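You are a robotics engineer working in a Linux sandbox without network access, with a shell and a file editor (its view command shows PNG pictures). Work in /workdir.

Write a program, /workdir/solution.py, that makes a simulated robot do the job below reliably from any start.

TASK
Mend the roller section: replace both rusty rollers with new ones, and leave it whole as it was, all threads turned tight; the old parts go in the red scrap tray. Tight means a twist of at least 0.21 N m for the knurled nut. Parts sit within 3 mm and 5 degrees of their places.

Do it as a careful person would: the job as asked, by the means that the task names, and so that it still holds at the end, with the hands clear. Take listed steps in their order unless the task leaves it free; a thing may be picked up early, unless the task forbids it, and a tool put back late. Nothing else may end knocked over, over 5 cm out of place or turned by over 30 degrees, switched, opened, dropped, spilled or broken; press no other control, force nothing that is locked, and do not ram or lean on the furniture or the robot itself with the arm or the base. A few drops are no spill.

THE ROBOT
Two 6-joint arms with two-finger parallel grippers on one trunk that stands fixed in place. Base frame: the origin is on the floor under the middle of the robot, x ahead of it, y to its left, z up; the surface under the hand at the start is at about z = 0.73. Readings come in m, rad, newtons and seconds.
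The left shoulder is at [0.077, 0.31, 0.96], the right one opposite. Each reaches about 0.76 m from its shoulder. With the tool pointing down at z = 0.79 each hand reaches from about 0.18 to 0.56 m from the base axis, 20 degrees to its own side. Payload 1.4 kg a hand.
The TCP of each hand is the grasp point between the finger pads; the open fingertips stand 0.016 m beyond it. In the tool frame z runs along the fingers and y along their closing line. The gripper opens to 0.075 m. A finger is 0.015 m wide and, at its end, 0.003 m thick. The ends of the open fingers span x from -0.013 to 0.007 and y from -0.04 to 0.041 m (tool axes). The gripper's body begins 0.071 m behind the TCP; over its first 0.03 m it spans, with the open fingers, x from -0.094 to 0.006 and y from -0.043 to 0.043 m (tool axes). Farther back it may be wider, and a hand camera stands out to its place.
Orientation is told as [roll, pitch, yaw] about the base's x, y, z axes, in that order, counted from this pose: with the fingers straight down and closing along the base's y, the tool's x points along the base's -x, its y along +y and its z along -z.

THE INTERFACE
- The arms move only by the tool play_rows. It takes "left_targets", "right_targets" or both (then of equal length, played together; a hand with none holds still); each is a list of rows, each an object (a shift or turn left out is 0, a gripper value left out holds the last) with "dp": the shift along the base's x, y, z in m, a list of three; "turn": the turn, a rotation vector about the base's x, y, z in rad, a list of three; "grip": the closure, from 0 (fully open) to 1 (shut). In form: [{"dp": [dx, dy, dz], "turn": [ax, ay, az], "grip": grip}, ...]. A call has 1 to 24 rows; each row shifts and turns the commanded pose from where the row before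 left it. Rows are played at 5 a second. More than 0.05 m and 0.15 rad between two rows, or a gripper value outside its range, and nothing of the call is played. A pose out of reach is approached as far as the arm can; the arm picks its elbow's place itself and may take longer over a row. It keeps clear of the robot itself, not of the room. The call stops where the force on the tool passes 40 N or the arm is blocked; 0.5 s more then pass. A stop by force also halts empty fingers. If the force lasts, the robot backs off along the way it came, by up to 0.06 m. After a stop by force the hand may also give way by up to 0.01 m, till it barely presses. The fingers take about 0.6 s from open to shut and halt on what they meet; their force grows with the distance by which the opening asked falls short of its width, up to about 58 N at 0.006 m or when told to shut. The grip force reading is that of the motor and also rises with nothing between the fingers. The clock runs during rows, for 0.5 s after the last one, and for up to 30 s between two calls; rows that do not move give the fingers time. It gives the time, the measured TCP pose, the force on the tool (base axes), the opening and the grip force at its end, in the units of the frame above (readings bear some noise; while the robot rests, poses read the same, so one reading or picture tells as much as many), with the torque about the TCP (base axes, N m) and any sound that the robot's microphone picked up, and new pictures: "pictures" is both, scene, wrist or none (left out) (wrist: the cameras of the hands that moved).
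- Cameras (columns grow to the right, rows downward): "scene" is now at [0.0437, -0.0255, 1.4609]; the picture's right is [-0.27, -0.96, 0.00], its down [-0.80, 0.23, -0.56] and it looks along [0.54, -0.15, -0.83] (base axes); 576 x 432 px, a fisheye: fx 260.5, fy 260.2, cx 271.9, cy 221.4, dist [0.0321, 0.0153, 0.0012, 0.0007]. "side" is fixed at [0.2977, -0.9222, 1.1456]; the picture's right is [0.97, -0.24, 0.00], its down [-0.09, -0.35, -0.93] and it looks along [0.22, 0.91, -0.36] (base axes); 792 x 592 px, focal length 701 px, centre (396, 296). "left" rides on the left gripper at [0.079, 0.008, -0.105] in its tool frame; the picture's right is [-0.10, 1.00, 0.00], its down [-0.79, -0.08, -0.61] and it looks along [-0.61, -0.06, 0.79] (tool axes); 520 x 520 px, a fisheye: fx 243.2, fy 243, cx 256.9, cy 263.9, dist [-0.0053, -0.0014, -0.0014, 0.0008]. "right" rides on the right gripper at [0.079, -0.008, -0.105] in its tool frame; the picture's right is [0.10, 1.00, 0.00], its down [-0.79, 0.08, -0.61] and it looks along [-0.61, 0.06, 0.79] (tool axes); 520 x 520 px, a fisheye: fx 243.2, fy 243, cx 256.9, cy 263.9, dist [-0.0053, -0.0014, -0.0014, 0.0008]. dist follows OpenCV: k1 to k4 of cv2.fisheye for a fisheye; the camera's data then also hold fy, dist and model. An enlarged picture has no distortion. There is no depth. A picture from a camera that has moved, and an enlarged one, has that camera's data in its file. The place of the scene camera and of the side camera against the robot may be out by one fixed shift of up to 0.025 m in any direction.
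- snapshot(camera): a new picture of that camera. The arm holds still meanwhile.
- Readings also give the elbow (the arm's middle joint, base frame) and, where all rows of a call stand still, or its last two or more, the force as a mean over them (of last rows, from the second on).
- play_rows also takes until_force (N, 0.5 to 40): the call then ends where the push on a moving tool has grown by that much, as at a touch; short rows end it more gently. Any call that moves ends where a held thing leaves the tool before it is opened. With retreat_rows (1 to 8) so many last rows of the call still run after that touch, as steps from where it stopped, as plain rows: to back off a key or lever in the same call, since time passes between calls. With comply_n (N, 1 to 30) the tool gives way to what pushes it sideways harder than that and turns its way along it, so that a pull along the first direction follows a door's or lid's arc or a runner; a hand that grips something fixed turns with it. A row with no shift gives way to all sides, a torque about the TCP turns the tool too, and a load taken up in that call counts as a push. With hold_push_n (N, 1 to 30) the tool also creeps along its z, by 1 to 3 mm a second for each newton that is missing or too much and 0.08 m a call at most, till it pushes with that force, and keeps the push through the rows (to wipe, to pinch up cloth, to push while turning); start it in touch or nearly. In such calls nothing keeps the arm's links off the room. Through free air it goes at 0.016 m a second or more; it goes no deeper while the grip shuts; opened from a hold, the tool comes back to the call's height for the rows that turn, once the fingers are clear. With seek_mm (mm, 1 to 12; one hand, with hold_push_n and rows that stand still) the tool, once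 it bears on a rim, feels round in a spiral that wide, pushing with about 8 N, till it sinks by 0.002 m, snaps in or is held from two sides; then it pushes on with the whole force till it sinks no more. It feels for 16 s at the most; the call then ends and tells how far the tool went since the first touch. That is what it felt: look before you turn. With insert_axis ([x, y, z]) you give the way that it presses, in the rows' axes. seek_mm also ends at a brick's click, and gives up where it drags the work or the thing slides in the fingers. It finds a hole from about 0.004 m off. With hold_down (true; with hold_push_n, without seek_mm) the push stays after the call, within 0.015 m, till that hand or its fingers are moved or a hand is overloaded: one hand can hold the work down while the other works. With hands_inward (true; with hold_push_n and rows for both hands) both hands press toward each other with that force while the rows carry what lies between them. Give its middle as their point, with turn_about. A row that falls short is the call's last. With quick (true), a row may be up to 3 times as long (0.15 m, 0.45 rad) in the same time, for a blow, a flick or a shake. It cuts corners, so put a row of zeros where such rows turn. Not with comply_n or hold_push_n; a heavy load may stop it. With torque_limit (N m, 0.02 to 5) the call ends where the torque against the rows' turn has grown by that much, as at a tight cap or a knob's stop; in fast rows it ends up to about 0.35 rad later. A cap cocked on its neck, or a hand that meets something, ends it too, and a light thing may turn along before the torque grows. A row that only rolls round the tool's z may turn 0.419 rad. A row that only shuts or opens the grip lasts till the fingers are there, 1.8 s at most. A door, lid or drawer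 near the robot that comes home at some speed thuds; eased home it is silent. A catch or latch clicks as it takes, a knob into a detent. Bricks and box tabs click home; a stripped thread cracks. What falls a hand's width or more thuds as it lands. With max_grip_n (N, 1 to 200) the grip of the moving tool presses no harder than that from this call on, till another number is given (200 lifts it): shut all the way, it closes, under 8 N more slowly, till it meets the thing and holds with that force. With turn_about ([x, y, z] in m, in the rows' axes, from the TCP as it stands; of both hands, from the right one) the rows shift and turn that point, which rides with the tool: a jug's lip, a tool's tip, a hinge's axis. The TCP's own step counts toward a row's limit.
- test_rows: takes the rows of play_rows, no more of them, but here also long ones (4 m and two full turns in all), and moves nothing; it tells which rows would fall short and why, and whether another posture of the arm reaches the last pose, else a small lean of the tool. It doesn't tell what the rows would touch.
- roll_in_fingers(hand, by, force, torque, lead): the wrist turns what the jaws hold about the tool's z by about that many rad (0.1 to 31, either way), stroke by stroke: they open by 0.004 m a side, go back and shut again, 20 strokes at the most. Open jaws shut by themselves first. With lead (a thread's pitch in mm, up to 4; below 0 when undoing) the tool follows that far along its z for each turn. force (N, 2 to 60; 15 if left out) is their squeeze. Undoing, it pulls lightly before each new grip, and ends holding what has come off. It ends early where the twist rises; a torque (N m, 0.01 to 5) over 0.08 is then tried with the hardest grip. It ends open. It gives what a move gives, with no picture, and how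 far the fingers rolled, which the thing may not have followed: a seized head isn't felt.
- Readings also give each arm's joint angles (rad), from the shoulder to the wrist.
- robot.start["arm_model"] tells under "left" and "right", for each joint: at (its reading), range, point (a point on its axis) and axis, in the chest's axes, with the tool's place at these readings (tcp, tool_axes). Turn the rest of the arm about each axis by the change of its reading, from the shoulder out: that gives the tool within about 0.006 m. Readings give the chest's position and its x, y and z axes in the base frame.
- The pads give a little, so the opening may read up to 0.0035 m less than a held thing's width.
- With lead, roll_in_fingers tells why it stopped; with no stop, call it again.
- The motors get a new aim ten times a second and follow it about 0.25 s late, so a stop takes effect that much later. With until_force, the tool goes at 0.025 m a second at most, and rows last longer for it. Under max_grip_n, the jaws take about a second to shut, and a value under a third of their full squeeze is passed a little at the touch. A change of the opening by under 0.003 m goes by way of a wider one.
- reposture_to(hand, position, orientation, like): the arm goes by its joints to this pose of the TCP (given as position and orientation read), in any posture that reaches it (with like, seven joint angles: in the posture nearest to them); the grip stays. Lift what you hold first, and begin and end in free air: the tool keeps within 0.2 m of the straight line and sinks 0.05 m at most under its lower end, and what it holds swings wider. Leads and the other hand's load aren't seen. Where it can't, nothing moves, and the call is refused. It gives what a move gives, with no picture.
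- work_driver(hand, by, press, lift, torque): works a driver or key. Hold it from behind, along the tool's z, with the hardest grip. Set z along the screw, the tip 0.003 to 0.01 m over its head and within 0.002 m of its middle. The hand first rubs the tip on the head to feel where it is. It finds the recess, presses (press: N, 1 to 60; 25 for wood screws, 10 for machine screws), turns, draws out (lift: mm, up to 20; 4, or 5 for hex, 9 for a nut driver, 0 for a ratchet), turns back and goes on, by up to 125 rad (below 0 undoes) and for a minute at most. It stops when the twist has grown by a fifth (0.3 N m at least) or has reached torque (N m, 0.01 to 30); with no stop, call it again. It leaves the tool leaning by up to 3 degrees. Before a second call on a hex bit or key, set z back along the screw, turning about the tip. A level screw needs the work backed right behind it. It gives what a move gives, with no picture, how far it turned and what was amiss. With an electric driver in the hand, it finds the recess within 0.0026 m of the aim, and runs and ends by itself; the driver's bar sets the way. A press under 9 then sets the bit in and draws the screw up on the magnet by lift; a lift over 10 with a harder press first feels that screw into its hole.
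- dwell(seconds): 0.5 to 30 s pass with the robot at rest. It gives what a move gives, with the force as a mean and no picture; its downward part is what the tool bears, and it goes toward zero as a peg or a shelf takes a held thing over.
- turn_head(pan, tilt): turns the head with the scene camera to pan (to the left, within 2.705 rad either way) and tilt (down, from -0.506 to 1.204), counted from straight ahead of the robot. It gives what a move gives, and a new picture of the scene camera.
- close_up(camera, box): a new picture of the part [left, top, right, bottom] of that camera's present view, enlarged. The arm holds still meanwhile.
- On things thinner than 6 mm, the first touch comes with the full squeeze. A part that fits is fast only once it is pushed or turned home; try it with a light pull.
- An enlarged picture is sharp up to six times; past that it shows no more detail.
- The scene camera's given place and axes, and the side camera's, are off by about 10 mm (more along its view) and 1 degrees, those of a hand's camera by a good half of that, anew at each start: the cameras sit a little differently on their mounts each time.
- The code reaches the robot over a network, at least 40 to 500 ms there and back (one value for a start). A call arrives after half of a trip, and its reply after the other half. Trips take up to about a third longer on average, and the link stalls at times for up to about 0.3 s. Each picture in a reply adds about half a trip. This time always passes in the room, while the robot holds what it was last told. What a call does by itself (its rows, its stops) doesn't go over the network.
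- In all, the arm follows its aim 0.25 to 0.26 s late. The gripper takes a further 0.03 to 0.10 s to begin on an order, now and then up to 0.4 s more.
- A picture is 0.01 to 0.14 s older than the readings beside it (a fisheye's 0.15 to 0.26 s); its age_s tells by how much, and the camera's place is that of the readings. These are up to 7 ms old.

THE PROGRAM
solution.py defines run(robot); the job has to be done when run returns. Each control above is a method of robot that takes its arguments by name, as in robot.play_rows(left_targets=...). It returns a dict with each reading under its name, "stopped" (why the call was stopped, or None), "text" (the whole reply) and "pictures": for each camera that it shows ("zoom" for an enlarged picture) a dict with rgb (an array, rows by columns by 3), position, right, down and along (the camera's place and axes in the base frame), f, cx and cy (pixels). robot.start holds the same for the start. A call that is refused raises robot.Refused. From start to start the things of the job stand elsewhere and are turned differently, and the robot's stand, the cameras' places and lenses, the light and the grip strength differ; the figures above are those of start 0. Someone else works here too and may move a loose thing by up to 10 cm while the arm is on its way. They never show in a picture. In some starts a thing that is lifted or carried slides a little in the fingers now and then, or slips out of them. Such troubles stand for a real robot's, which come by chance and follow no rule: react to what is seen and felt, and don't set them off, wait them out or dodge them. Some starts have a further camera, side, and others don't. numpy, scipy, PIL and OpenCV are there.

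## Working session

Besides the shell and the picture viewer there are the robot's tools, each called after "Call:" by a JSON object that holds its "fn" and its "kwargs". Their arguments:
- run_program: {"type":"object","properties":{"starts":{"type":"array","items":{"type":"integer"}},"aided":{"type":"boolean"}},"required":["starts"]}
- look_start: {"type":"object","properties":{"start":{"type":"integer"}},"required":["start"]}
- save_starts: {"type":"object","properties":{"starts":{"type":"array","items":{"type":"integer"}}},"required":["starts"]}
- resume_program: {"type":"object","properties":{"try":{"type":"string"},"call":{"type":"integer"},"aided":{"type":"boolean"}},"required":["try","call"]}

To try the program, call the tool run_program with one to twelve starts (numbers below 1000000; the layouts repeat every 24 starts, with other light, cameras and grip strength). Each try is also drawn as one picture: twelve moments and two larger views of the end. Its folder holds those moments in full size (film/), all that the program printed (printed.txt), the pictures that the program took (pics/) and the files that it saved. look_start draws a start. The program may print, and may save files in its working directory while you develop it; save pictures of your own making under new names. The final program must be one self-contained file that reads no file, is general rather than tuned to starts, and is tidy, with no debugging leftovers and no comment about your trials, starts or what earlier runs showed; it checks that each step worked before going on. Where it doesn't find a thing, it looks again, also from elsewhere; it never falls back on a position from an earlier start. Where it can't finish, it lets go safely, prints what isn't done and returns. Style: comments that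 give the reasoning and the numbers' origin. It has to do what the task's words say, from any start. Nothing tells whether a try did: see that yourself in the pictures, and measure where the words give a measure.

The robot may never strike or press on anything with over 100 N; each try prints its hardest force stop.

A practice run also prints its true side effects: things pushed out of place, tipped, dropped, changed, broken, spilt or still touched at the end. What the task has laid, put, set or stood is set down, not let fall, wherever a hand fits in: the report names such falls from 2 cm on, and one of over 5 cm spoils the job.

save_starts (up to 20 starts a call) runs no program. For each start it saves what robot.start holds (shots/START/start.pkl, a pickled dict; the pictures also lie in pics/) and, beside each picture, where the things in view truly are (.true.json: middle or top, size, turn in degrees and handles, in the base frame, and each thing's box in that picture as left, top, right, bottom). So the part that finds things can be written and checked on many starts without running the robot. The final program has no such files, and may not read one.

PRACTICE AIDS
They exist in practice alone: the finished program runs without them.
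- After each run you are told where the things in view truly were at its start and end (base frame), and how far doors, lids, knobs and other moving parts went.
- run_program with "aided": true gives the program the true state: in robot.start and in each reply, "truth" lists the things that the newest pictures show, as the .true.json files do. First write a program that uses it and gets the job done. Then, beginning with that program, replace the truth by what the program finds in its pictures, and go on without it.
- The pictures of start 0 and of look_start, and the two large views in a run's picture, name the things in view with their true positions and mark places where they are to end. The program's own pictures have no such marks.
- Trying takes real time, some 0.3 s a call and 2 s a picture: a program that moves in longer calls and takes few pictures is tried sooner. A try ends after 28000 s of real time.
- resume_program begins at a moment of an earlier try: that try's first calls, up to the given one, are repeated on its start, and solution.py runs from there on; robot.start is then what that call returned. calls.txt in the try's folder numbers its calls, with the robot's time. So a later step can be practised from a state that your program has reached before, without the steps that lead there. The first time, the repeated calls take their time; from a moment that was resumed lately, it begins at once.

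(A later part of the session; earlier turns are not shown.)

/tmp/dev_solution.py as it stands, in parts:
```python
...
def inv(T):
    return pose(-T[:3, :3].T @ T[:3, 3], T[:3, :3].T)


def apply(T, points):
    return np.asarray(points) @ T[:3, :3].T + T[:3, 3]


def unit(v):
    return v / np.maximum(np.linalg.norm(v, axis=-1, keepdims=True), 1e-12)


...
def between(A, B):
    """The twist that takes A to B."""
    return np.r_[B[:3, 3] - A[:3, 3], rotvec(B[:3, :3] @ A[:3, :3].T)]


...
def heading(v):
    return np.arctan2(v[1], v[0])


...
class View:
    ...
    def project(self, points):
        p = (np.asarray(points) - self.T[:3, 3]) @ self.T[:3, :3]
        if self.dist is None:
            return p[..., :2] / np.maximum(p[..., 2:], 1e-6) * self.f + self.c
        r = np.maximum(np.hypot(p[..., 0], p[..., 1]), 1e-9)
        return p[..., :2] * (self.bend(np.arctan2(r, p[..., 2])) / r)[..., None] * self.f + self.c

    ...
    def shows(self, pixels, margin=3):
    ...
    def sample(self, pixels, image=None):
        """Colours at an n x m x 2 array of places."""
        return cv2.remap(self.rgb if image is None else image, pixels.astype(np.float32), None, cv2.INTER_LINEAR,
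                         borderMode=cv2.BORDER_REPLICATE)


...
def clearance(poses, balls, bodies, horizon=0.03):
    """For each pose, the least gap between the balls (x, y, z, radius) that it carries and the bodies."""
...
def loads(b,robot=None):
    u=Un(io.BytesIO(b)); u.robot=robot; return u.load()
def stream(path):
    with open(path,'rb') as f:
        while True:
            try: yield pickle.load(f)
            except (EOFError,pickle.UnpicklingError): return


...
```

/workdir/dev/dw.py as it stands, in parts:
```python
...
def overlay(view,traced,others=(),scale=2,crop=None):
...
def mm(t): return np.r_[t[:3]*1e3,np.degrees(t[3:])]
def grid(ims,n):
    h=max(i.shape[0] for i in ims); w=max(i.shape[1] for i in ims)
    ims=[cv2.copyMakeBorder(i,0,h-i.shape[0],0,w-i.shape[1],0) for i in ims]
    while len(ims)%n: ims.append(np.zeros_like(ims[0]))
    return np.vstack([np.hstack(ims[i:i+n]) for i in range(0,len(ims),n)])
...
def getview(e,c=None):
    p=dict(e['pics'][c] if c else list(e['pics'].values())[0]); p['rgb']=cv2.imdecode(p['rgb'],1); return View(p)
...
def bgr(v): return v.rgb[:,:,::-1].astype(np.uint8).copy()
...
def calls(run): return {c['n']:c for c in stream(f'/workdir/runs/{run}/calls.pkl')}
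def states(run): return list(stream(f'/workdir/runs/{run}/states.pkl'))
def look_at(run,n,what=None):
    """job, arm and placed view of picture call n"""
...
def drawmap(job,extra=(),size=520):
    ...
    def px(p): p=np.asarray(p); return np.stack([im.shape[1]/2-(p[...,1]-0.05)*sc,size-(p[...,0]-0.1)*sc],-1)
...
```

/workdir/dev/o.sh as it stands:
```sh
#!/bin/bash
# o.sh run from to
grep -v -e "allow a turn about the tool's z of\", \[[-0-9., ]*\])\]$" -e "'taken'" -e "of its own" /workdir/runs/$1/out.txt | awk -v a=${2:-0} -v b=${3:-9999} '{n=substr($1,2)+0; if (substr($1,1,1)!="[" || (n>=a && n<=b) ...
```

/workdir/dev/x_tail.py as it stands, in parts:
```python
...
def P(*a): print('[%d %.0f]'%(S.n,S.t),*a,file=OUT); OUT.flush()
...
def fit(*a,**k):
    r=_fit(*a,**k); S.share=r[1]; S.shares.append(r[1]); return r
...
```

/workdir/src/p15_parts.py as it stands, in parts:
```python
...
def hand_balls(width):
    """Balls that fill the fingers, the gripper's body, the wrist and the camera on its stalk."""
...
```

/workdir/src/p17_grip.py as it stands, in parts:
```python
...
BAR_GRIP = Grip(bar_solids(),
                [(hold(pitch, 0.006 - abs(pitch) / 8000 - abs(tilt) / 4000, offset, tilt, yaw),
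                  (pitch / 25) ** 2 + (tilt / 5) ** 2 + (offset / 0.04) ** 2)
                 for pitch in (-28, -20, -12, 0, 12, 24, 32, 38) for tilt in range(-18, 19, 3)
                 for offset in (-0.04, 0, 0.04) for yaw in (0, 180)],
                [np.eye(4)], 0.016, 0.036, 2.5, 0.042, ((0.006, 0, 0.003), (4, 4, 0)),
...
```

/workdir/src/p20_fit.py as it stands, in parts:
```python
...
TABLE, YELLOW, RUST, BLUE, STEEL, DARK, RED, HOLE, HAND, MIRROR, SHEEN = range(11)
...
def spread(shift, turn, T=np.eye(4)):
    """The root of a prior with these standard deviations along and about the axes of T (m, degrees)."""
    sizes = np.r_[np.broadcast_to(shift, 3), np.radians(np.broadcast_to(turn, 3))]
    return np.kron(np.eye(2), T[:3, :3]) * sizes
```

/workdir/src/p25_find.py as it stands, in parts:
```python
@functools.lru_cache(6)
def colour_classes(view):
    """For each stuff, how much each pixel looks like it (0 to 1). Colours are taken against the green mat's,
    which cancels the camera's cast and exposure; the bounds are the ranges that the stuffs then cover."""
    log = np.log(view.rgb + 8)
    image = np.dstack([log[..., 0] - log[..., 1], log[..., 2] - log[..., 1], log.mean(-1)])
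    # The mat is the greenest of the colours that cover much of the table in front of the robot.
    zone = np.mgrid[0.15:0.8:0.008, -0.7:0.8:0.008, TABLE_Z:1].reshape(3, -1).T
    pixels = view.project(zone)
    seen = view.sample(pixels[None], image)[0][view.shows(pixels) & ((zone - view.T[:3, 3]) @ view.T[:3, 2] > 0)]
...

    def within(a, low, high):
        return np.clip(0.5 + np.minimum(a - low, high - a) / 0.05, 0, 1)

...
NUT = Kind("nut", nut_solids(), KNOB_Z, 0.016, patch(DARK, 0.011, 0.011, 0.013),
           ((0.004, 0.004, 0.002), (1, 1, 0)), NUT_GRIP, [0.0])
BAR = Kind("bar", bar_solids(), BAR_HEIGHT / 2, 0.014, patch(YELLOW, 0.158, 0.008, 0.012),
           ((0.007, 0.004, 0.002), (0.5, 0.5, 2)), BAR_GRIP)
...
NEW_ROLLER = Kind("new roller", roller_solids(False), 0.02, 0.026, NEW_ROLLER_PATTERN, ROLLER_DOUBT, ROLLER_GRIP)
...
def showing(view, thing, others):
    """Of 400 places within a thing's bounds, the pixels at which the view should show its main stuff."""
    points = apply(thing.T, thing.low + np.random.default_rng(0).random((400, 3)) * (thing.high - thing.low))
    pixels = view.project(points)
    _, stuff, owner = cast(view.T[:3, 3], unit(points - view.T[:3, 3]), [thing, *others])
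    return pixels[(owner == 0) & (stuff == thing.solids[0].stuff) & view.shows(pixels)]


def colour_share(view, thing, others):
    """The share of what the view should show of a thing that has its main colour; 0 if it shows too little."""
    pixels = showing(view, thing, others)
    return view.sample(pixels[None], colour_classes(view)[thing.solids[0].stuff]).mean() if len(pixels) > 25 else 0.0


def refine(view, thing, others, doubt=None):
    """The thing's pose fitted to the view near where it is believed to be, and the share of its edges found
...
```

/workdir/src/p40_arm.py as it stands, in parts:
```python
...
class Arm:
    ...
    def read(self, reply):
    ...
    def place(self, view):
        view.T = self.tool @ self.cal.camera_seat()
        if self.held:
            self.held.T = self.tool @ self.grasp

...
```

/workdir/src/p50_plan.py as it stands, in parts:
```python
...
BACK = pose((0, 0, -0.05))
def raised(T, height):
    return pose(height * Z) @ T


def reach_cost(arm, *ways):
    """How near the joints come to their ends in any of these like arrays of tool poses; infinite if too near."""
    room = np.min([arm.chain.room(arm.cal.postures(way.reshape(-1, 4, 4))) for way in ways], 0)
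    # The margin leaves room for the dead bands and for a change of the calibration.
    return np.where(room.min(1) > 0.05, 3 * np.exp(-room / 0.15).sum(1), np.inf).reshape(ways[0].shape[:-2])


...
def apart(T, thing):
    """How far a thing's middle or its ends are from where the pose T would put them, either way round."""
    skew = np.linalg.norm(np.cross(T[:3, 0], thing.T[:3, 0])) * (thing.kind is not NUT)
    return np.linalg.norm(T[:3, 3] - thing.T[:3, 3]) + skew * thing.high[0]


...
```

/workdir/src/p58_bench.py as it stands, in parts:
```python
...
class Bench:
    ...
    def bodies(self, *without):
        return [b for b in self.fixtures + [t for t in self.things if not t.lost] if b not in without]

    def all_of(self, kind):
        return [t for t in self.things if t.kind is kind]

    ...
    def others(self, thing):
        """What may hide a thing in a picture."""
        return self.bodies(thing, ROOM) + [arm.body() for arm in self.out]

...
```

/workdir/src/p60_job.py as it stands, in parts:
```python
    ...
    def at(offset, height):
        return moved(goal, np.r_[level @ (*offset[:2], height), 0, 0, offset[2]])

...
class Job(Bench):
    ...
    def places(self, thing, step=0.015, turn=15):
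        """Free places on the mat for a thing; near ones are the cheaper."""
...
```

```bash
cd /workdir && ls runs | tail -8; cat dev/b.sh dev/dw.py dev/x_pick.py dev/mock.py; for r in runs/021_*; do echo == $r; grep -e STEP -e SETBACK -e GIVEUP $r/out.txt | cut -c1-110 | tail -14; done
```

```text
019_start1
019_start4
020_start0
020_start4
021_start0
021_start1
021_start10
021_start4
#!/bin/bash
# brief log: b.sh run from to
/workdir/dev/o.sh $1 $2 $3 | grep -v -e '^ ' -e ' stroke' -e '  look . placed 0.[6-9]. \[ *-\?[0-2]\.[0-9]* *-\?[0-2]\.[0-9]* *-\?[0-2]\.' -e 'look . placed 1' | sed -e 's/drift/d/' -e 's/tilt(true)/t/' -e 's/  */ /g' -e 's/\[ /[/g' -e 's/^\[\([0-9]*\) [0-9]*\]/\1/' | cut -c1-${W:-125}
# development helpers (not part of the solution)
import sys, pickle, json, glob, os, time
for _f in ['p10_geom','p20_fit','p15_parts','p17_grip','p25_find','p30_kin','p40_arm','p50_plan','p55_nut','p58_bench','p60_job']:
    _f='/workdir/src/%s.py'%_f
    if os.path.exists(_f): exec(compile(open(_f).read(),_f,'exec'))
np.set_printoptions(precision=2,suppress=True,linewidth=170)
def load(path):
    d=json.load(open(path+'.json')); d['rgb']=cv2.imread(path+'.png')[:,:,::-1]; return d
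def overlay(view,traced,others=(),scale=2,crop=None):
    im=cv2.resize(view.rgb[:,:,::-1].astype(np.uint8),None,fx=scale,fy=scale,interpolation=cv2.INTER_CUBIC)
    o=Outline(view,traced,others,np.zeros(3))
    if len(o):
      f,w,_=match(view,o,2)
      for p,ff,ww in zip(o.pixels,f,w):
        q=(p+0.5)*scale-0.5
        cv2.circle(im,(int(q[0]*16),int(q[1]*16)),14,(0,255,0) if ww>0.25 and abs(ff)<1 else (255,0,255),-1,cv2.LINE_AA,4)
    if crop: im=im[crop[1]*scale:crop[3]*scale,crop[0]*scale:crop[2]*scale]
    return im
def mm(t): return np.r_[t[:3]*1e3,np.degrees(t[3:])]
def grid(ims,n):
    h=max(i.shape[0] for i in ims); w=max(i.shape[1] for i in ims)
    ims=[cv2.copyMakeBorder(i,0,h-i.shape[0],0,w-i.shape[1],0) for i in ims]
    while len(ims)%n: ims.append(np.zeros_like(ims[0]))
    return np.vstack([np.hstack(ims[i:i+n]) for i in range(0,len(ims),n)])
def oldlog(run): return pickle.load(open(f'/workdir/runs/{run}/log.pkl','rb'))
def getview(e,c=None):
    p=dict(e['pics'][c] if c else list(e['pics'].values())[0]); p['rgb']=cv2.imdecode(p['rgb'],1); return View(p)
def gettool(r,h): return pose(r[h+'_position'],Rotation.from_euler('xyz',r[h+'_orientation']).as_matrix()@DOWN)
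def whole(F):
    B=[Body(frame_solids(),F)]
    for u in (-RAIL_U,RAIL_U):
        B+= [Body(bar_solids(),F@pose((u,0,0.059),rot(Z*np.pi/2))),Body(nut_solids(),F@pose((u,0,0.082)))]
    for i,v in enumerate(SLOT_V): B.append(Body(roller_solids(i%2==1),F@pose((0,v,AXLE_Z))))
    return B
def bgr(v): return v.rgb[:,:,::-1].astype(np.uint8).copy()
def truth_of(k):
    tt={}
    for f in glob.glob(f'/workdir/shots/{k%24}/pics/*.true.json'):
        d=json.load(open(f))
        for t in d if isinstance(d,list) else d['things']: tt[t['name'],tuple(t.get('centre',t.get('top',())))]=t
    return list(tt.values())
def true_world(tt):
    g=lambda n:[t for t in tt if t['name']==n]
    b=g('guide bar'); c=np.mean([t['centre'] for t in b],0); F=pose((c[0],c[1],0.73),rot(Z*np.radians(b[0]['yaw']+90)))
    P=lambda t,z=None:pose((*t.get('centre',t.get('top'))[:2],t['centre'][2] if z is None else z),rot(Z*np.radians(t['yaw']+90)))
    w=dict(F=F,spares=[P(t) for t in g('steel roller') if t['centre'][2]<0.77],tray=P(g('red scrap tray')[0],0.73),cradle=P(g('roller cradle')[0],0.73))
    w['leaflet']=P(g('leaflet')[0],0.73)@pose((-0.0965,0,0)) if g('leaflet') else None
    return w
exec(open('/workdir/dev/x_pick.py').read())
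def calls(run): return {c['n']:c for c in stream(f'/workdir/runs/{run}/calls.pkl')}
def states(run): return list(stream(f'/workdir/runs/{run}/states.pkl'))
def look_at(run,n,what=None):
    """job, arm and placed view of picture call n"""
    C=calls(run); st=[s for s in states(run) if (s['n']==n-1 and s['what']=='look' if what is None else s['n']==n and s['what']==what)][0]
    job=loads(st['job']); arm=[a for a in job.arms if a.name==st['arm']][0]; v=getview(C[n])
    if what is None:
        arm.look=lambda: (arm.place(v),v)[1]
        job.look(arm)
    else: arm.place(v)
    return job,arm,v
def drawmap(job,extra=(),size=520):
    F=job.frame.T; im=np.zeros((size,int(size*1.9),3),np.uint8); sc=size/0.75
    def px(p): p=np.asarray(p); return np.stack([im.shape[1]/2-(p[...,1]-0.05)*sc,size-(p[...,0]-0.1)*sc],-1)
    g=np.mgrid[0:im.shape[0],0:im.shape[1]]; P=np.stack([0.1+(size-g[0])/sc,0.05+(im.shape[1]/2-g[1])/sc],-1)
    r=job.mat.room(P); im[...,1]=np.clip(r*4000,0,110)+30*(r>0)
    for b,col in [(b,(255,255,255)) for b in job.bodies(ROOM)]+[(b,(0,255,255)) for b in job.reserved.values()]+[(b,(0,0,255)) for b in extra]:
        c=[(x,y,0) for x,y in ((b.low[0],b.low[1]),(b.high[0],b.low[1]),(b.high[0],b.high[1]),(b.low[0],b.high[1]))]
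        cv2.polylines(im,[px(apply(b.T,c)).astype(np.int32)],True,col,1)
    return im


import pickle, io, os, time, json, traceback
np.set_printoptions(precision=2,suppress=True,linewidth=200)
def mm(t): return np.r_[t[:3]*1e3,np.degrees(t[3:])]
_G=globals()
_NAMED={id(v):k for k,v in list(_G.items()) if isinstance(v,(Kind,Grip)) or v is ROOM}
_NAMED.update({id(v.solids):k+'.solids' for k,v in list(_G.items()) if isinstance(v,Kind)})
class Pk(pickle.Pickler):
    light=False
    def persistent_id(s,o):
        if isinstance(o,type) and _G.get(o.__name__) is o and o.__module__==Job.__module__: return o.__name__
        if id(o) in _NAMED: return _NAMED[id(o)]
        if type(o).__name__=='Spy': return 'ROBOT'
        if s.light and isinstance(o,(Mat,View)): return 'None'
class Un(pickle.Unpickler):
    robot=None
    def persistent_load(s,k): return s.robot if k=='ROBOT' else eval(k,_G)
def dumps(o,light=True):
    f=io.BytesIO(); p=Pk(f,4); p.light=light; p.dump(o); return f.getvalue()
def loads(b,robot=None):
    u=Un(io.BytesIO(b)); u.robot=robot; return u.load()
def stream(path):
    with open(path,'rb') as f:
        while True:
            try: yield pickle.load(f)
            except (EOFError,pickle.UnpicklingError): return
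# kinematic stand-in for the robot, to test the planning only
exec(open('/workdir/dev/dw.py').read())
class Mock:
    def __init__(s,k):
        s.start=pickle.load(open(f'/workdir/shots/{k%24}/start.pkl','rb')); s.t=0; s.job=None; s.state={}; s.low=[]; s.calls=0
    def play_rows(s,quick=False,**k):
        n='left' if 'left_targets' in k else 'right'; arm=[a for a in s.job.arms if a.name==n][0]; rows=k[n+'_targets']; c=arm.chain
        T,w=s.state.get(n,(c.forward(c.at)[0],0.075)); Ts=[]; rep={'stopped':None}
        for r in rows:
            T=moved(T,np.r_[r['dp'],r['turn']]); Ts.append(T)
            if 'grip' in r: w=0.075*(1-r['grip'])
        s.t+=0.2*len(rows)+0.8; s.calls+=1
        q=c.backward(np.array(Ts))
        if c.room(q).min()<-0.012: print('   LIMIT',c.room(q).min(0))
        near=[t for t in s.job.things if t.kind.grip and not t.lost and clearance(T[None],np.array([[-0.003,0,0.005,0]]),[t])[0]<0.002]
        if arm.held: near=[arm.held]
        if near: w=max(w,near[0].kind.grip.size-0.001)
        g=clearance(np.array(Ts),hand_balls(w),s.job.bodies(*near)).min()
        if g<-0.0015: print('   HAND TOUCH %.1f'%(g*1e3),s.tag)
        s.state[n]=T,w; e=Rotation.from_matrix(T[:3,:3]@DOWN).as_euler('xyz')
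        rep.update({n+'_position':T[:3,3],n+'_orientation':e,n+'_joint angles':np.insert(q[-1],2,0),n+'_grip_width':w})
        s.rep={**getattr(s,'rep',s.start),**rep}
        return s.rep
    def dwell(s,seconds): s.t+=seconds; s.calls+=1; return s.rep
class MJob(Job):
    def survey(s):
        w=s.w; F=w['F']
        if F[:2,0]@F[:2,3]<0: F=F@turned(Z*np.pi)
        s.frame=Body(frame_solids(),F); s.fixtures.append(s.frame)
        lf=w['leaflet']
        if lf is None or lf[:2,0]@F[:2,0]<0 or True: lf=F@pose(s.lf[:2]+(0,),rot(Z*np.radians(s.lf[2])))
        s.fixtures.append(Body(leaflet_solids(),lf))
        s.things=[Thing(OLD_ROLLER if i%2 else NEW_ROLLER,F@x,True) for i,x in enumerate(ROLLER_SEATS)]+[Thing(k,F@x,True) for k,xs in ((BAR,BAR_SEATS),(NUT,NUT_SEATS)) for x in xs]
        s.things+=[Thing(TRAY,w['tray']),Thing(CRADLE,w['cradle'])]+[Thing(NEW_ROLLER,T) for T in w['spares']]
        for t in s.things: t.home=t.T if t.seated else None
        s.spares=s.things[-2:]
        m=Mat.__new__(Mat); m.cell=0.7/160; st=np.arange(-0.7,0.7,m.cell); m.points=np.stack(np.broadcast_arrays(0.45+st,0.08+st[:,None],TABLE_Z),-1)
        L=apply(inv(F),m.points); free=(L[...,0]>-0.25)&(L[...,0]<0.3)&(L[...,1]>-0.55)&(L[...,1]<0.55)
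        m.space=cv2.distanceTransform(free.astype(np.uint8),cv2.DIST_L2,5)*m.cell; s.mat=m
        for a in s.arms: s.stow(a)
    def look(s,arm,mount=False):
        arm.cal.arrive(arm.q); s.robot.t+=0.5; s.pics+=1
        class V: placed=True
        return V
    def locate(s,v,t): pass
    def changes(s,*a): return False
    def lower(s,arm,*a):
        g=Job.lower(s,arm,*a)
        if g: arm.held.T=raised(arm.held.T,0.002); arm.carry(arm.held)
        return g
    def attempt(s,step,*a):
        try: return step(*a)
        except Setback as e: raise GiveUp(e)
    def check_grasp(s,arm): s.look(arm)
    def plan(s,thing,goals,costs):
        r=Job.plan(s,thing,goals,costs); H=inv(thing.T)@r[1]
        s.note+=' %s[%s off%.0f p%.0f t%.0f%s]'%(thing.kind.name[:3],r[0].name[0],H[0,3]*1e3,np.degrees(np.arcsin(r[1][:3,2]@thing.T[:3,0])),np.degrees(np.arcsin(r[1][2,1])),'' if r[2] is goals else ' VIA')
        return r
    def wrench(s,nut):
        w=Job.wrench(s,nut); s.note+=' turn[%s lean%.0f win%.0f]'%(w.arm.name[0],np.degrees(np.arccos(-w.grasp[2,2])),np.degrees(w.last-w.first)); return w
    def calibrate(s,arm):
        for sw in (0,.9,-.9): s.look_at(s.frame.T[:3,3],sw,arm)
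    def recover(s): print('   SETBACK',sys.exc_info()[1],s.robot.tag); Job.recover(s)
_co=Wrench.comes_off
Wrench.comes_off=lambda s: s.turns>6.2 and _co(s)
_st=Wrench.stroke
def _stroke(s,*a,**k):
    _st(s,*a,**k); s.arm.reply[s.arm.name+'_torque']=[0,0,0.5*(s.turns<0)]; return s.turns>0 or 'torque_limit' not in k
Wrench.stroke=_stroke
LF={4:(.183,.005,9),5:(.231,-.095,3),6:(.222,-.028,3),16:(.192,.115,3),18:(.185,-.055,-3),20:(.217,.02,0),21:(.24,-.007,0)}
def trial(k,jit=0):
    r=Mock(k); j=MJob(r); r.job=j; j.w=true_world(truth_of(k)); j.note=''; j.pics=0
    if k in LF: j.lf=LF[k]
    elif j.w['leaflet'] is not None:
        F=j.w['F']; F=F if F[:2,0]@F[:2,3]>0 else F@turned(Z*np.pi); A=inv(F)@j.w['leaflet']; j.lf=(A[0,3],A[1,3],np.degrees(wrap(heading(A[:3,0]),np.pi)))
    else: j.lf=(0.18,0,0)
    for a in j.arms: a.lead[:]=0; a.cal.x[:]=0; a.STIFFNESS=a.STIFFNESS*1e6; a.LATE=a.LATE*0
    t=time.time()
    for task,*step in j.steps():
        r.tag=task
        try: j.attempt(*step)
        except GiveUp as e: print('   GIVEUP',task,e); break
        if step[0]==j.scrap: A=inv(j.all_of(TRAY)[0].T)@step[1].T; j.note+='{%.0f,%.0f,%.0f}'%(*A[:2,3]*1e3,np.degrees(wrap(heading(A[:3,0]),np.pi)))
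        if step[0]==j.park: A=inv(j.frame.T)@step[1].T; j.note+='(%.0f,%.0f,%.0f)'%(*A[:2,3]*1e3,np.degrees(wrap(heading(A[:3,0]),np.pi)))
    print(k,'robot %.0fs calls %d pics %d cpu %.0fs'%(r.t,r.calls,j.pics,time.time()-t),j.note[:520],flush=True)
if __name__=='__main__':
    for k in map(int,sys.argv[1:]): trial(k)
== runs/021_start0
[25 81] STEP 5 search scrap tray cpu 17
[25 81] STEP 6 reserve cpu 17
[25 81] STEP 7 take_off nut cpu 24
[73 225] STEP 8 take_off nut cpu 28
[162 531] STEP 9 park bar cpu 44
[170 553] SETBACK the bar can't be set down as it is held
[172 558] SETBACK the bar can't be set down as it is held
[173 561] SETBACK the bar can't be set down as it is held
[174 564] SETBACK the bar can't be set down as it is held
[175 566] SETBACK the bar can't be set down as it is held
[176 569] SETBACK the bar can't be set down as it is held
[177 572] SETBACK the bar can't be set down as it is held
[178 574] SETBACK the bar can't be set down as it is held
[178 574] GIVEUP take the bars off the bar can't be set down as it is held
== runs/021_start1
[142 423] STEP 10 park bar cpu 45
[160 462] STEP 11 scrap rusty roller cpu 51
[181 513] STEP 12 scrap rusty roller cpu 59
[200 556] STEP 13 seat new roller cpu 64
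[225 610] STEP 14 seat new roller cpu 68
[234 640] SETBACK no way was found to move the new roller
[237 653] SETBACK no way was found to move the new roller
[238 658] SETBACK no way was found to move the new roller
[239 664] SETBACK no way was found to move the new roller
[240 669] SETBACK no way was found to move the new roller
[241 675] SETBACK no way was found to move the new roller
[242 680] SETBACK no way was found to move the new roller
[243 686] SETBACK no way was found to move the new roller
[243 686] GIVEUP fit the new rollers no way was found to move the new roller
== runs/021_start10
[84 267] STEP 8 take_off nut cpu 40
[87 274] SETBACK the nut is not as it was
[146 442] STEP 9 park bar cpu 53
[163 482] STEP 10 park bar cpu 58
[185 536] STEP 11 scrap rusty roller cpu 67
[192 562] SETBACK the fingers did not get around the rusty roller
[201 595] SETBACK the fingers did not get around the rusty roller
[212 631] SETBACK the fingers did not get around the rusty roller
[221 663] SETBACK the fingers did not get around the rusty roller
[230 695] SETBACK the fingers did not get around the rusty roller
[241 731] SETBACK the fingers did not get around the rusty roller
[251 767] SETBACK the fingers did not get around the rusty roller
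[260 800] SETBACK the fingers did not get around the rusty roller
[260 800] GIVEUP put the rusty rollers in the tray the fingers did not get around the rusty roller
== runs/021_start4
[26 88] STEP 6 reserve cpu 17
[26 88] STEP 7 take_off nut cpu 22
[81 249] STEP 8 take_off nut cpu 27
[176 585] STEP 9 park bar cpu 32
[193 626] STEP 10 park bar cpu 37
[193 626] SETBACK no way was found to move the bar
[196 647] SETBACK no way was found to move the bar
[199 666] SETBACK no way was found to move the bar
[201 682] SETBACK no way was found to move the bar
[203 698] SETBACK no way was found to move the bar
[205 714] SETBACK no way was found to move the bar
[206 730] SETBACK no way was found to move the bar
[207 745] SETBACK no way was found to move the bar
[207 745] GIVEUP take the bars off no way was found to move the bar
```

```bash
cd /workdir && W=150 dev/b.sh 021_start0 162 171; cat > /tmp/a.py <<'E'
exec(open('/workdir/dev/dw.py').read())
run='021_start0'
st=[s for s in states(run) if s['what']=='grasp' and 163<=s['n']<=170]
for s in st:
    job=loads(s['job']); job.mat=loads(open(f'/workdir/runs/{run}/mat.pkl','rb').read())
    arm=[a for a in job.arms if a.name==s['arm']][0]; t=arm.held
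    H=inv(arm.grasp); print(s['n'],'tool in bar',mm(between(np.eye(4),H))[:3],'z axis',H[:3,2])
    b=hand_balls(0.016); P=apply(H,b[:,:3]); print('lowest',(P[:,2]-b[:,3]).min()*1e3)
    b=hand_balls(0.036); P=apply(H,b[:,:3]); print('lowest',(P[:,2]-b[:,3]).min()*1e3)
E
python3 /tmp/a.py; W=150 dev/b.sh 021_start4 176 196
```

```text
162 locate nut 57/62/52/21/32/61 [-105. 223.4 15.4 -0. 0.1] moved [0.6 1.1 1.6 -0.1 0.2 -21.8] err [-2. 1.4 5.4] yaw 0.0 t 0.0
162 STEP 9 park bar cpu 44
162 plan bar[r off-5 p12 t-0]
166 reach True [-0.6 -0. -1.7 -0.3 0.1 -0.1]
170 grasp bar 89 w 15.8 [-94.2 -0.7 98.2 89.8 -0.7] slid [0. 0.4 -0.7 -0.4 0.3 0.3] err [-0.2 0.3 0.2] yaw 89.8 t 1.0
170 lower False [-94.2 -0.7 98.2 89.8 -0.7] F [0.3, -0.6, -4.1]
170 lower False [-94.2 -0.7 98.2 89.8 -0.7] F [0.3, -0.6, -4.1]
170 SETBACK the bar can't be set down as it is held
170 tool in bar [-5.38 -0.4   8.5 ] z axis [ 0.21 -0.01 -0.98]
lowest -8.061173964990253
lowest -8.135237729717666
176 locate nut 83 [-29. -213.5 14.4 -30.8 0.1] moved [1.6 -0.8 1. 0.1 0.2 -0. ] err [-1. 0.5 4.4] yaw 0.0 t 0.0
176 STEP 9 park bar cpu 32
176 plan bar[r off-5 p12 t0]
181 reach True [-0.5 0.9 -1.1 -0.2 0. 0.1]
185 grasp bar 90 w 15.9 [-96. -0.7 96.4 -90. -0.6] slid [-0.7 -0.2 -0.2 0.2 0.2 -0.1] err [0. 0.3 0.4] yaw -90.0 t 1.0
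187 grasp bar 91 w 15.9 [-163.3 -29.8 50.9 -89.7 -0.3] slid [0.2 -0. -0.3 0.1 0. -0.1] err [-0.3 0.2 -0.1] yaw -89.7 t 0.0
190 lower True [-162.4 -29. 8.6 90. -0.2] F [-2.5, -1.2, 5.9]
193 locate bar 100 [-162. -29. 8.7 89.9 -0.1] moved [0.5 0. 0.1 0.1 -0. -0. ] err [-1. 0. -0.3] yaw 89.9 t 0.0
193 STEP 10 park bar cpu 37
193 SETBACK no way was found to move the bar
196 SETBACK no way was found to move the bar
```

```bash
cd /workdir && cat > /tmp/a.py <<'E'
exec(open('/workdir/dev/dw.py').read())
run='021_start4'
ck=[c for c in stream(f'/workdir/runs/{run}/check.pkl') if c['step']==10][0]
job=loads(ck['job']); job.mat=loads(open(f'/workdir/runs/{run}/mat.pkl','rb').read())
bar=job.all_of(BAR)[1]; print(bar.T[:3,3], job.frame.T[:3,3], np.degrees(heading(job.frame.T[:3,0])))
obs=job.bodies(bar); g=BAR_GRIP
for arm in job.arms:
    poses=bar.T@g.holds
    rc=[reach_cost(arm,w) for w in (poses,raised(poses,g.lift),poses@BACK)]
    ok=np.isfinite(sum(rc)); print(arm.name,[np.isfinite(r).sum() for r in rc],ok.sum())
    for P,c in list(zip(poses[ok],g.costs[ok]))[:40]:
        H=inv(bar.T)@P
        print('  off%.0f p%.0f t%.0f'%(H[0,3]*1e3,np.degrees(np.arcsin(P[:3,2]@bar.T[:3,0])),np.degrees(np.arcsin(P[2,1]))),'cost %.1f'%c,'rc %.1f'%reach_cost(arm,P[None],raised(P[None],g.lift),P[None]@BACK)[0],'gap',[round(clearance(P[None],hand_balls(w),obs)[0]*1e3,1) for w in g.widths])
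goals,costs=job.places(bar); print(len(goals))
cv2.imwrite('/tmp/m.png',drawmap(job,[bar.at(T) for T in goals[:300:10]]))
E
python3 /tmp/a.py
```

```text
[ 0.64 -0.13  0.79] [ 0.54 -0.13  0.73] 0.0633750627143285
right [np.int64(32), np.int64(18), np.int64(41)] 18
  off-46 p28 t18 cost 15.2 rc 1.1 gap [np.float64(-2.2), np.float64(-7.6)]
  off-6 p28 t18 cost 14.2 rc 1.1 gap [np.float64(-1.2), np.float64(-0.9)]
  off34 p28 t18 cost 15.2 rc 1.4 gap [np.float64(-2.5), np.float64(-10.2)]
  off-43 p20 t18 cost 14.6 rc 0.9 gap [np.float64(-1.7), np.float64(-8.6)]
  off-3 p20 t18 cost 13.6 rc 1.1 gap [np.float64(-1.5), np.float64(2.4)]
  off37 p20 t18 cost 14.6 rc 1.8 gap [np.float64(-2.7), np.float64(-10.1)]
  off-40 p12 t18 cost 14.2 rc 0.9 gap [np.float64(-1.9), np.float64(-9.7)]
  off-0 p12 t18 cost 13.2 rc 1.4 gap [np.float64(-0.4), np.float64(5.0)]
  off-37 p-0 t18 cost 14.0 rc 1.6 gap [np.float64(-2.8), np.float64(-9.8)]
  off-46 p12 t-18 cost 14.2 rc 2.2 gap [np.float64(-2.1), np.float64(-9.9)]
  off-50 p24 t-18 cost 14.9 rc 0.7 gap [np.float64(-1.7), np.float64(-7.9)]
  off-10 p24 t-18 cost 13.9 rc 1.2 gap [np.float64(-0.4), np.float64(7.4)]
  off-52 p32 t-18 cost 15.6 rc 0.5 gap [np.float64(-2.1), np.float64(-7.0)]
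  off-12 p32 t-18 cost 14.6 rc 0.6 gap [np.float64(-0.6), np.float64(6.0)]
  off28 p32 t-18 cost 15.6 rc 1.3 gap [np.float64(-2.6), np.float64(-9.9)]
  off-54 p38 t-18 cost 16.3 rc 0.5 gap [np.float64(-2.3), np.float64(-6.4)]
  off-14 p38 t-18 cost 15.3 rc 0.5 gap [np.float64(-0.5), np.float64(4.2)]
  off26 p38 t-18 cost 16.3 rc 0.7 gap [np.float64(-2.4), np.float64(-9.8)]
left [np.int64(0), np.int64(0), np.int64(0)] 0
300
```

```bash
cd /workdir && cat > /tmp/a.py <<'E'
exec(open('/workdir/dev/dw.py').read())
ims=[]
for run in sorted(glob.glob('/workdir/runs/02[01]_*')):
    run=os.path.basename(run); C=calls(run)
    k=0
    for s in states(run):
        if s['what']!='located': continue
        job=loads(s['job']); arm=[a for a in job.arms if a.name==s['arm']][0]
        if not C[s['n']]['pics']: continue
        v=getview(C[s['n']]); arm.place(v)
        for t in job.all_of(NUT):
            if t.seated or t is arm.held: continue
            d=np.linalg.norm(t.T[:3,3]-v.T[:3,3]); p=v.project(t.T[:3,3])
            if d<0.3 and v.shows(p,30) and len(showing(v,t,job.others(t)))>100 and k<6:
                r=int(0.03/d*243); x,y=p.astype(int)
                im=cv2.getRectSubPix(bgr(v),(2*r,2*r),(float(x),float(y))); im=cv2.resize(im,(150,150),interpolation=cv2.INTER_CUBIC)
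                T,sh=refine(v,t,job.others(t)); 
                cv2.putText(im,'%s %d'%(run[-2:],s['n']),(2,12),0,0.4,(255,255,255)); cv2.putText(im,'%.2f %.2f'%(sh,colour_share(v,t,job.others(t))),(2,145),0,0.4,(255,255,255)); ims.append(im); k+=1
print(len(ims)); cv2.imwrite('/tmp/m.png',grid(ims[:28],7))
E
python3 /tmp/a.py
```

```text
13
```

View /tmp/m.png

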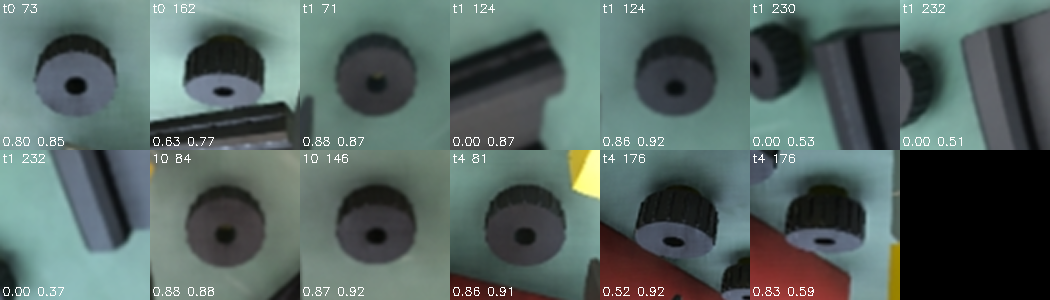

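```bash
cd /workdir && grep -h CHANGE runs/02[01]_*/out.txt | cut -c1-150; cat > /tmp/a.py <<'E'
exec(open('/workdir/dev/dw.py').read())
import re
ims=[]
for run in ['021_start0','021_start1','021_start10']:
  C=calls(run); ST=states(run)
  for l in open(f'/workdir/runs/{run}/out.txt'):
    if 'CHANGE' not in l: continue
    n=int(l[1:].split()[0]); kind=l.split('CHANGE ')[1].split(' [')[0]
    job,arm,v=look_at(run,n)
    for t in job.things:
        if t.kind.name==kind and not t.seated and t is not arm.held:
            o=job.others(t); px=showing(v,t,o)
            if len(px)>100:
                T,sh=refine(v,t,o); sh2=fit(v,[t],o,t.T[:3,3],spread(*t.kind.doubt,t.T))[1]
                s=t.T[:3,3]-v.T[:3,3]; print(run,n,kind,'share %.2f raw %.2f col %.2f'%(sh,sh2,colour_share(v,t,o)),'d %.2f el %.0f'%(np.linalg.norm(s),np.degrees(np.arcsin(-unit(s)[2]))),len(px),'apart %.0f'%(apart(T,t)*1e3))
                im=overlay(v,[t],o,2); p=v.project(t.T[:3,3])*2; r=int(max(0.04,t.high[0]*1.2)/np.linalg.norm(s)*486)
                ims.append(cv2.resize(cv2.getRectSubPix(im,(2*r,2*r),tuple(map(float,p))),(200,200)))
cv2.imwrite('/tmp/m.png',grid(ims[:18],6))
E
python3 /tmp/a.py
```

```text
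[152 507]   CHANGE new roller [ 26.2 453.7  20.    0.5  -0.6] -> [ 15.8 475.6  20.   11.6  -0.4] err [-10.2  22.6   0. ] yaw 11.6 tilt(true) 0.0
[154 514]   CHANGE new roller [ 15.8 475.6  20.   11.6  -0.4] -> [ 38.5 507.3  20.   11.7   2. ] err [12.5 54.3  0. ] yaw 11.7 tilt(true) 0.0
[62 213]   CHANGE new roller [-70.1 399.6  28.   -8.3   0.3] -> [-70.9 393.5  28.    8.3  -2.9] err [ 0.1 -4.5  0. ] yaw 16.3 tilt(true) 0.0
[116 368]   CHANGE nut [-75.1 226.3  12.4 -50.4  -0.1] -> [-140.3  303.5   14.     1.9   -0. ] err [-67.3  78.5   4. ] yaw 0.0 tilt(true) 0.0
[116 368]   CHANGE new roller [-70.9 393.5  28.    8.3  -2.9] -> [-90.9 431.8  20.   -6.    0.3] err [-19.9  33.8  -8. ] yaw 2.0 tilt(true) 0.0
[203 566]   CHANGE nut [ -9.3 215.2  13.1  48.    0. ] -> [-26.7 283.9  15.1   1.9   0. ] err [-16.7  68.9   5.1] yaw 0.0 tilt(true) 0.0
[232 634]   CHANGE nut [-140.3  303.5   14.     1.9   -0. ] -> [ -9.7 218.   14.    1.9   0. ] err [0.3 3.  4. ] yaw 0.0 tilt(true) 0.0
[232 634]   CHANGE nut [-26.7 283.9  15.1   1.9   0. ] -> [-153.4  266.    14.     1.9   -0. ] err [-0.4  3.   4. ] yaw 0.0 tilt(true) 0.0
[234 640]   CHANGE nut [ -9.7 218.   14.    1.9   0. ] -> [-122.4  434.5   14.     1.9    0. ] err [ 30.6 171.5   4. ] yaw 0.0 tilt(true) 0.0
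[87 274]   CHANGE new roller [152.2 137.5  20.  -85.9  -0.1] -> [145.3 135.1  20.   87.8   1.3] err [ 0.7 -1.  -0. ] yaw 1.8 tilt(true) 0.0
[138 422]   CHANGE new roller [145.3 135.1  20.   87.8   1.3] -> [147.5 144.5  22.6 -85.3   3.6] err [2.9 8.3 2.6] yaw 8.7 tilt(true) 0.0
[166 492]   CHANGE new roller [147.5 144.5  22.6 -85.3   3.6] -> [142.9 137.5  23.5  88.2   4.1] err [-1.7  1.4  3.5] yaw 2.2 tilt(true) 0.0
021_start0 152 new roller share 0.00 raw 0.71 col 0.44 d 0.38 el 9 185 apart 5
021_start0 152 new roller share 0.53 raw 0.53 col 0.56 d 0.25 el 12 113 apart 1
021_start0 154 new roller share 0.00 raw 0.53 col 0.49 d 0.39 el 9 267 apart 13
021_start0 154 new roller share 0.51 raw 0.55 col 0.61 d 0.25 el 12 115 apart 2
021_start1 62 new roller share 0.59 raw 0.59 col 0.50 d 0.26 el 26 139 apart 6
021_start1 116 nut share 0.00 raw 0.74 col 0.40 d 0.15 el 49 347 apart 2
021_start1 116 new roller share 0.92 raw 0.91 col 0.91 d 0.24 el 27 243 apart 8
021_start1 116 new roller share 0.53 raw 0.53 col 0.56 d 0.28 el 21 213 apart 7
021_start1 203 nut share 0.00 raw 0.84 col 0.38 d 0.14 el 51 321 apart 1
021_start1 232 nut share 0.00 raw 0.25 col 0.51 d 0.21 el 56 281 apart 3
021_start1 232 nut share 0.00 raw 0.00 col 0.37 d 0.24 el 48 262 apart 0
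021_start1 232 nut share 0.00 raw 0.25 col 0.51 d 0.21 el 56 281 apart 3
021_start1 232 nut share 0.00 raw 0.00 col 0.37 d 0.24 el 48 262 apart 0
021_start1 234 nut share 0.00 raw 0.82 col 0.36 d 0.32 el 34 332 apart 1
021_start1 234 nut share 0.87 raw 0.87 col 0.64 d 0.24 el 47 350 apart 1
021_start10 87 new roller share 0.53 raw 0.55 col 0.70 d 0.27 el 51 317 apart 9
021_start10 138 new roller share 0.00 raw 0.46 col 0.60 d 0.23 el 29 174 apart 5
021_start10 166 new roller share 0.90 raw 0.90 col 0.62 d 0.19 el 73 150 apart 20
```

View /tmp/m.png

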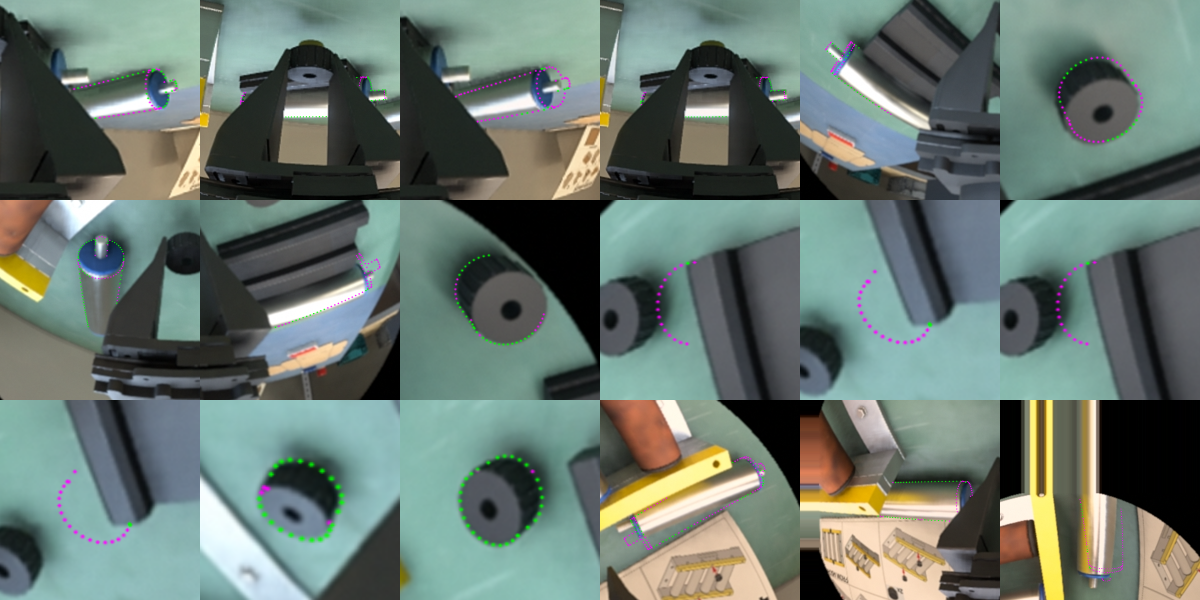

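```bash
cd /workdir && cat > /tmp/a.py <<'E'
exec(open('/workdir/dev/dw.py').read())
src=open('/workdir/src/p25_find.py').read()
i=src.index('def colour_classes'); j=src.index('    def within')
exec(src[i:j].replace('colour_classes','rbl')+'    return np.dstack([red,blue,light])\n')
for run in ['021_start0','021_start1','021_start10','021_start4']:
  C=calls(run); out=[]; ro=[]
  for s in states(run):
    if s['what']!='look' or s['n']+1 not in C or not C[s['n']+1]['pics'] or s['n']<26: continue
    job,arm,v=look_at(run,s['n']+1)
    truth=C[s['n']+1]['r'].get('truth',[])
    for t in job.things:
        if t.seated or t is arm.held or t.lost or t.kind not in (NUT,NEW_ROLLER): continue
        o=job.others(t); sv=t.T[:3,3]-v.T[:3,3]
        if np.linalg.norm(sv)>0.33 or unit(sv)[2]>-0.42 or len(showing(v,t,o))<150: continue
        m,sh,_=fit(v,[t],o,t.T[:3,3],spread(*t.kind.doubt,t.T))
        if sh<0.6: continue
        t.T=m@t.T; px=showing(v,t,o); ms=v.sample(px[None],colour_classes(v)[TABLE]).mean()
        if t.kind is NUT:
            a=np.linspace(0,6.28,20); p=v.project(apply(t.T,np.c_[0.01*np.cos(a),0.01*np.sin(a),0*a+0.007]))
            out.append(np.r_[np.median(v.sample(p[None],rbl(v))[0],0),ms,np.degrees(np.arcsin(-unit(sv)[2]))/100])
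        else: ro.append(round(float(ms),2))
  print(run,'roller mat share',ro); print(np.array(out)[::max(1,len(out)//5)])
E
python3 /tmp/a.py
```

```text
021_start0 roller mat share []
[[ 0.1   0.22 -0.43  0.12  0.57]]
021_start1 roller mat share [0.03, 0.07, 0.09, 0.06, 0.04, 0.0, 0.04]
[[ 0.24  0.12 -0.79  0.09  0.61]
 [ 0.22  0.1  -0.45  0.14  0.31]
 [ 0.18  0.16 -0.38  0.16  0.53]
 [ 0.27  0.05 -0.34  0.1   0.51]
 [ 0.12  0.17 -0.12  0.34  0.34]]
021_start10 roller mat share [0.07, 0.07, 0.07, 0.05, 0.02, 0.03, 0.06, 0.07, 0.0, 0.0, 0.09, 0.09, 0.09, 0.09, 0.09, 0.09, 0.08, 0.08]
[[ 0.17  0.13 -0.57  0.14  0.63]
 [ 0.14  0.18 -0.65  0.1   0.52]]
021_start4 roller mat share [0.17]
[[ 0.26  0.09 -0.9   0.02  0.54]]
```

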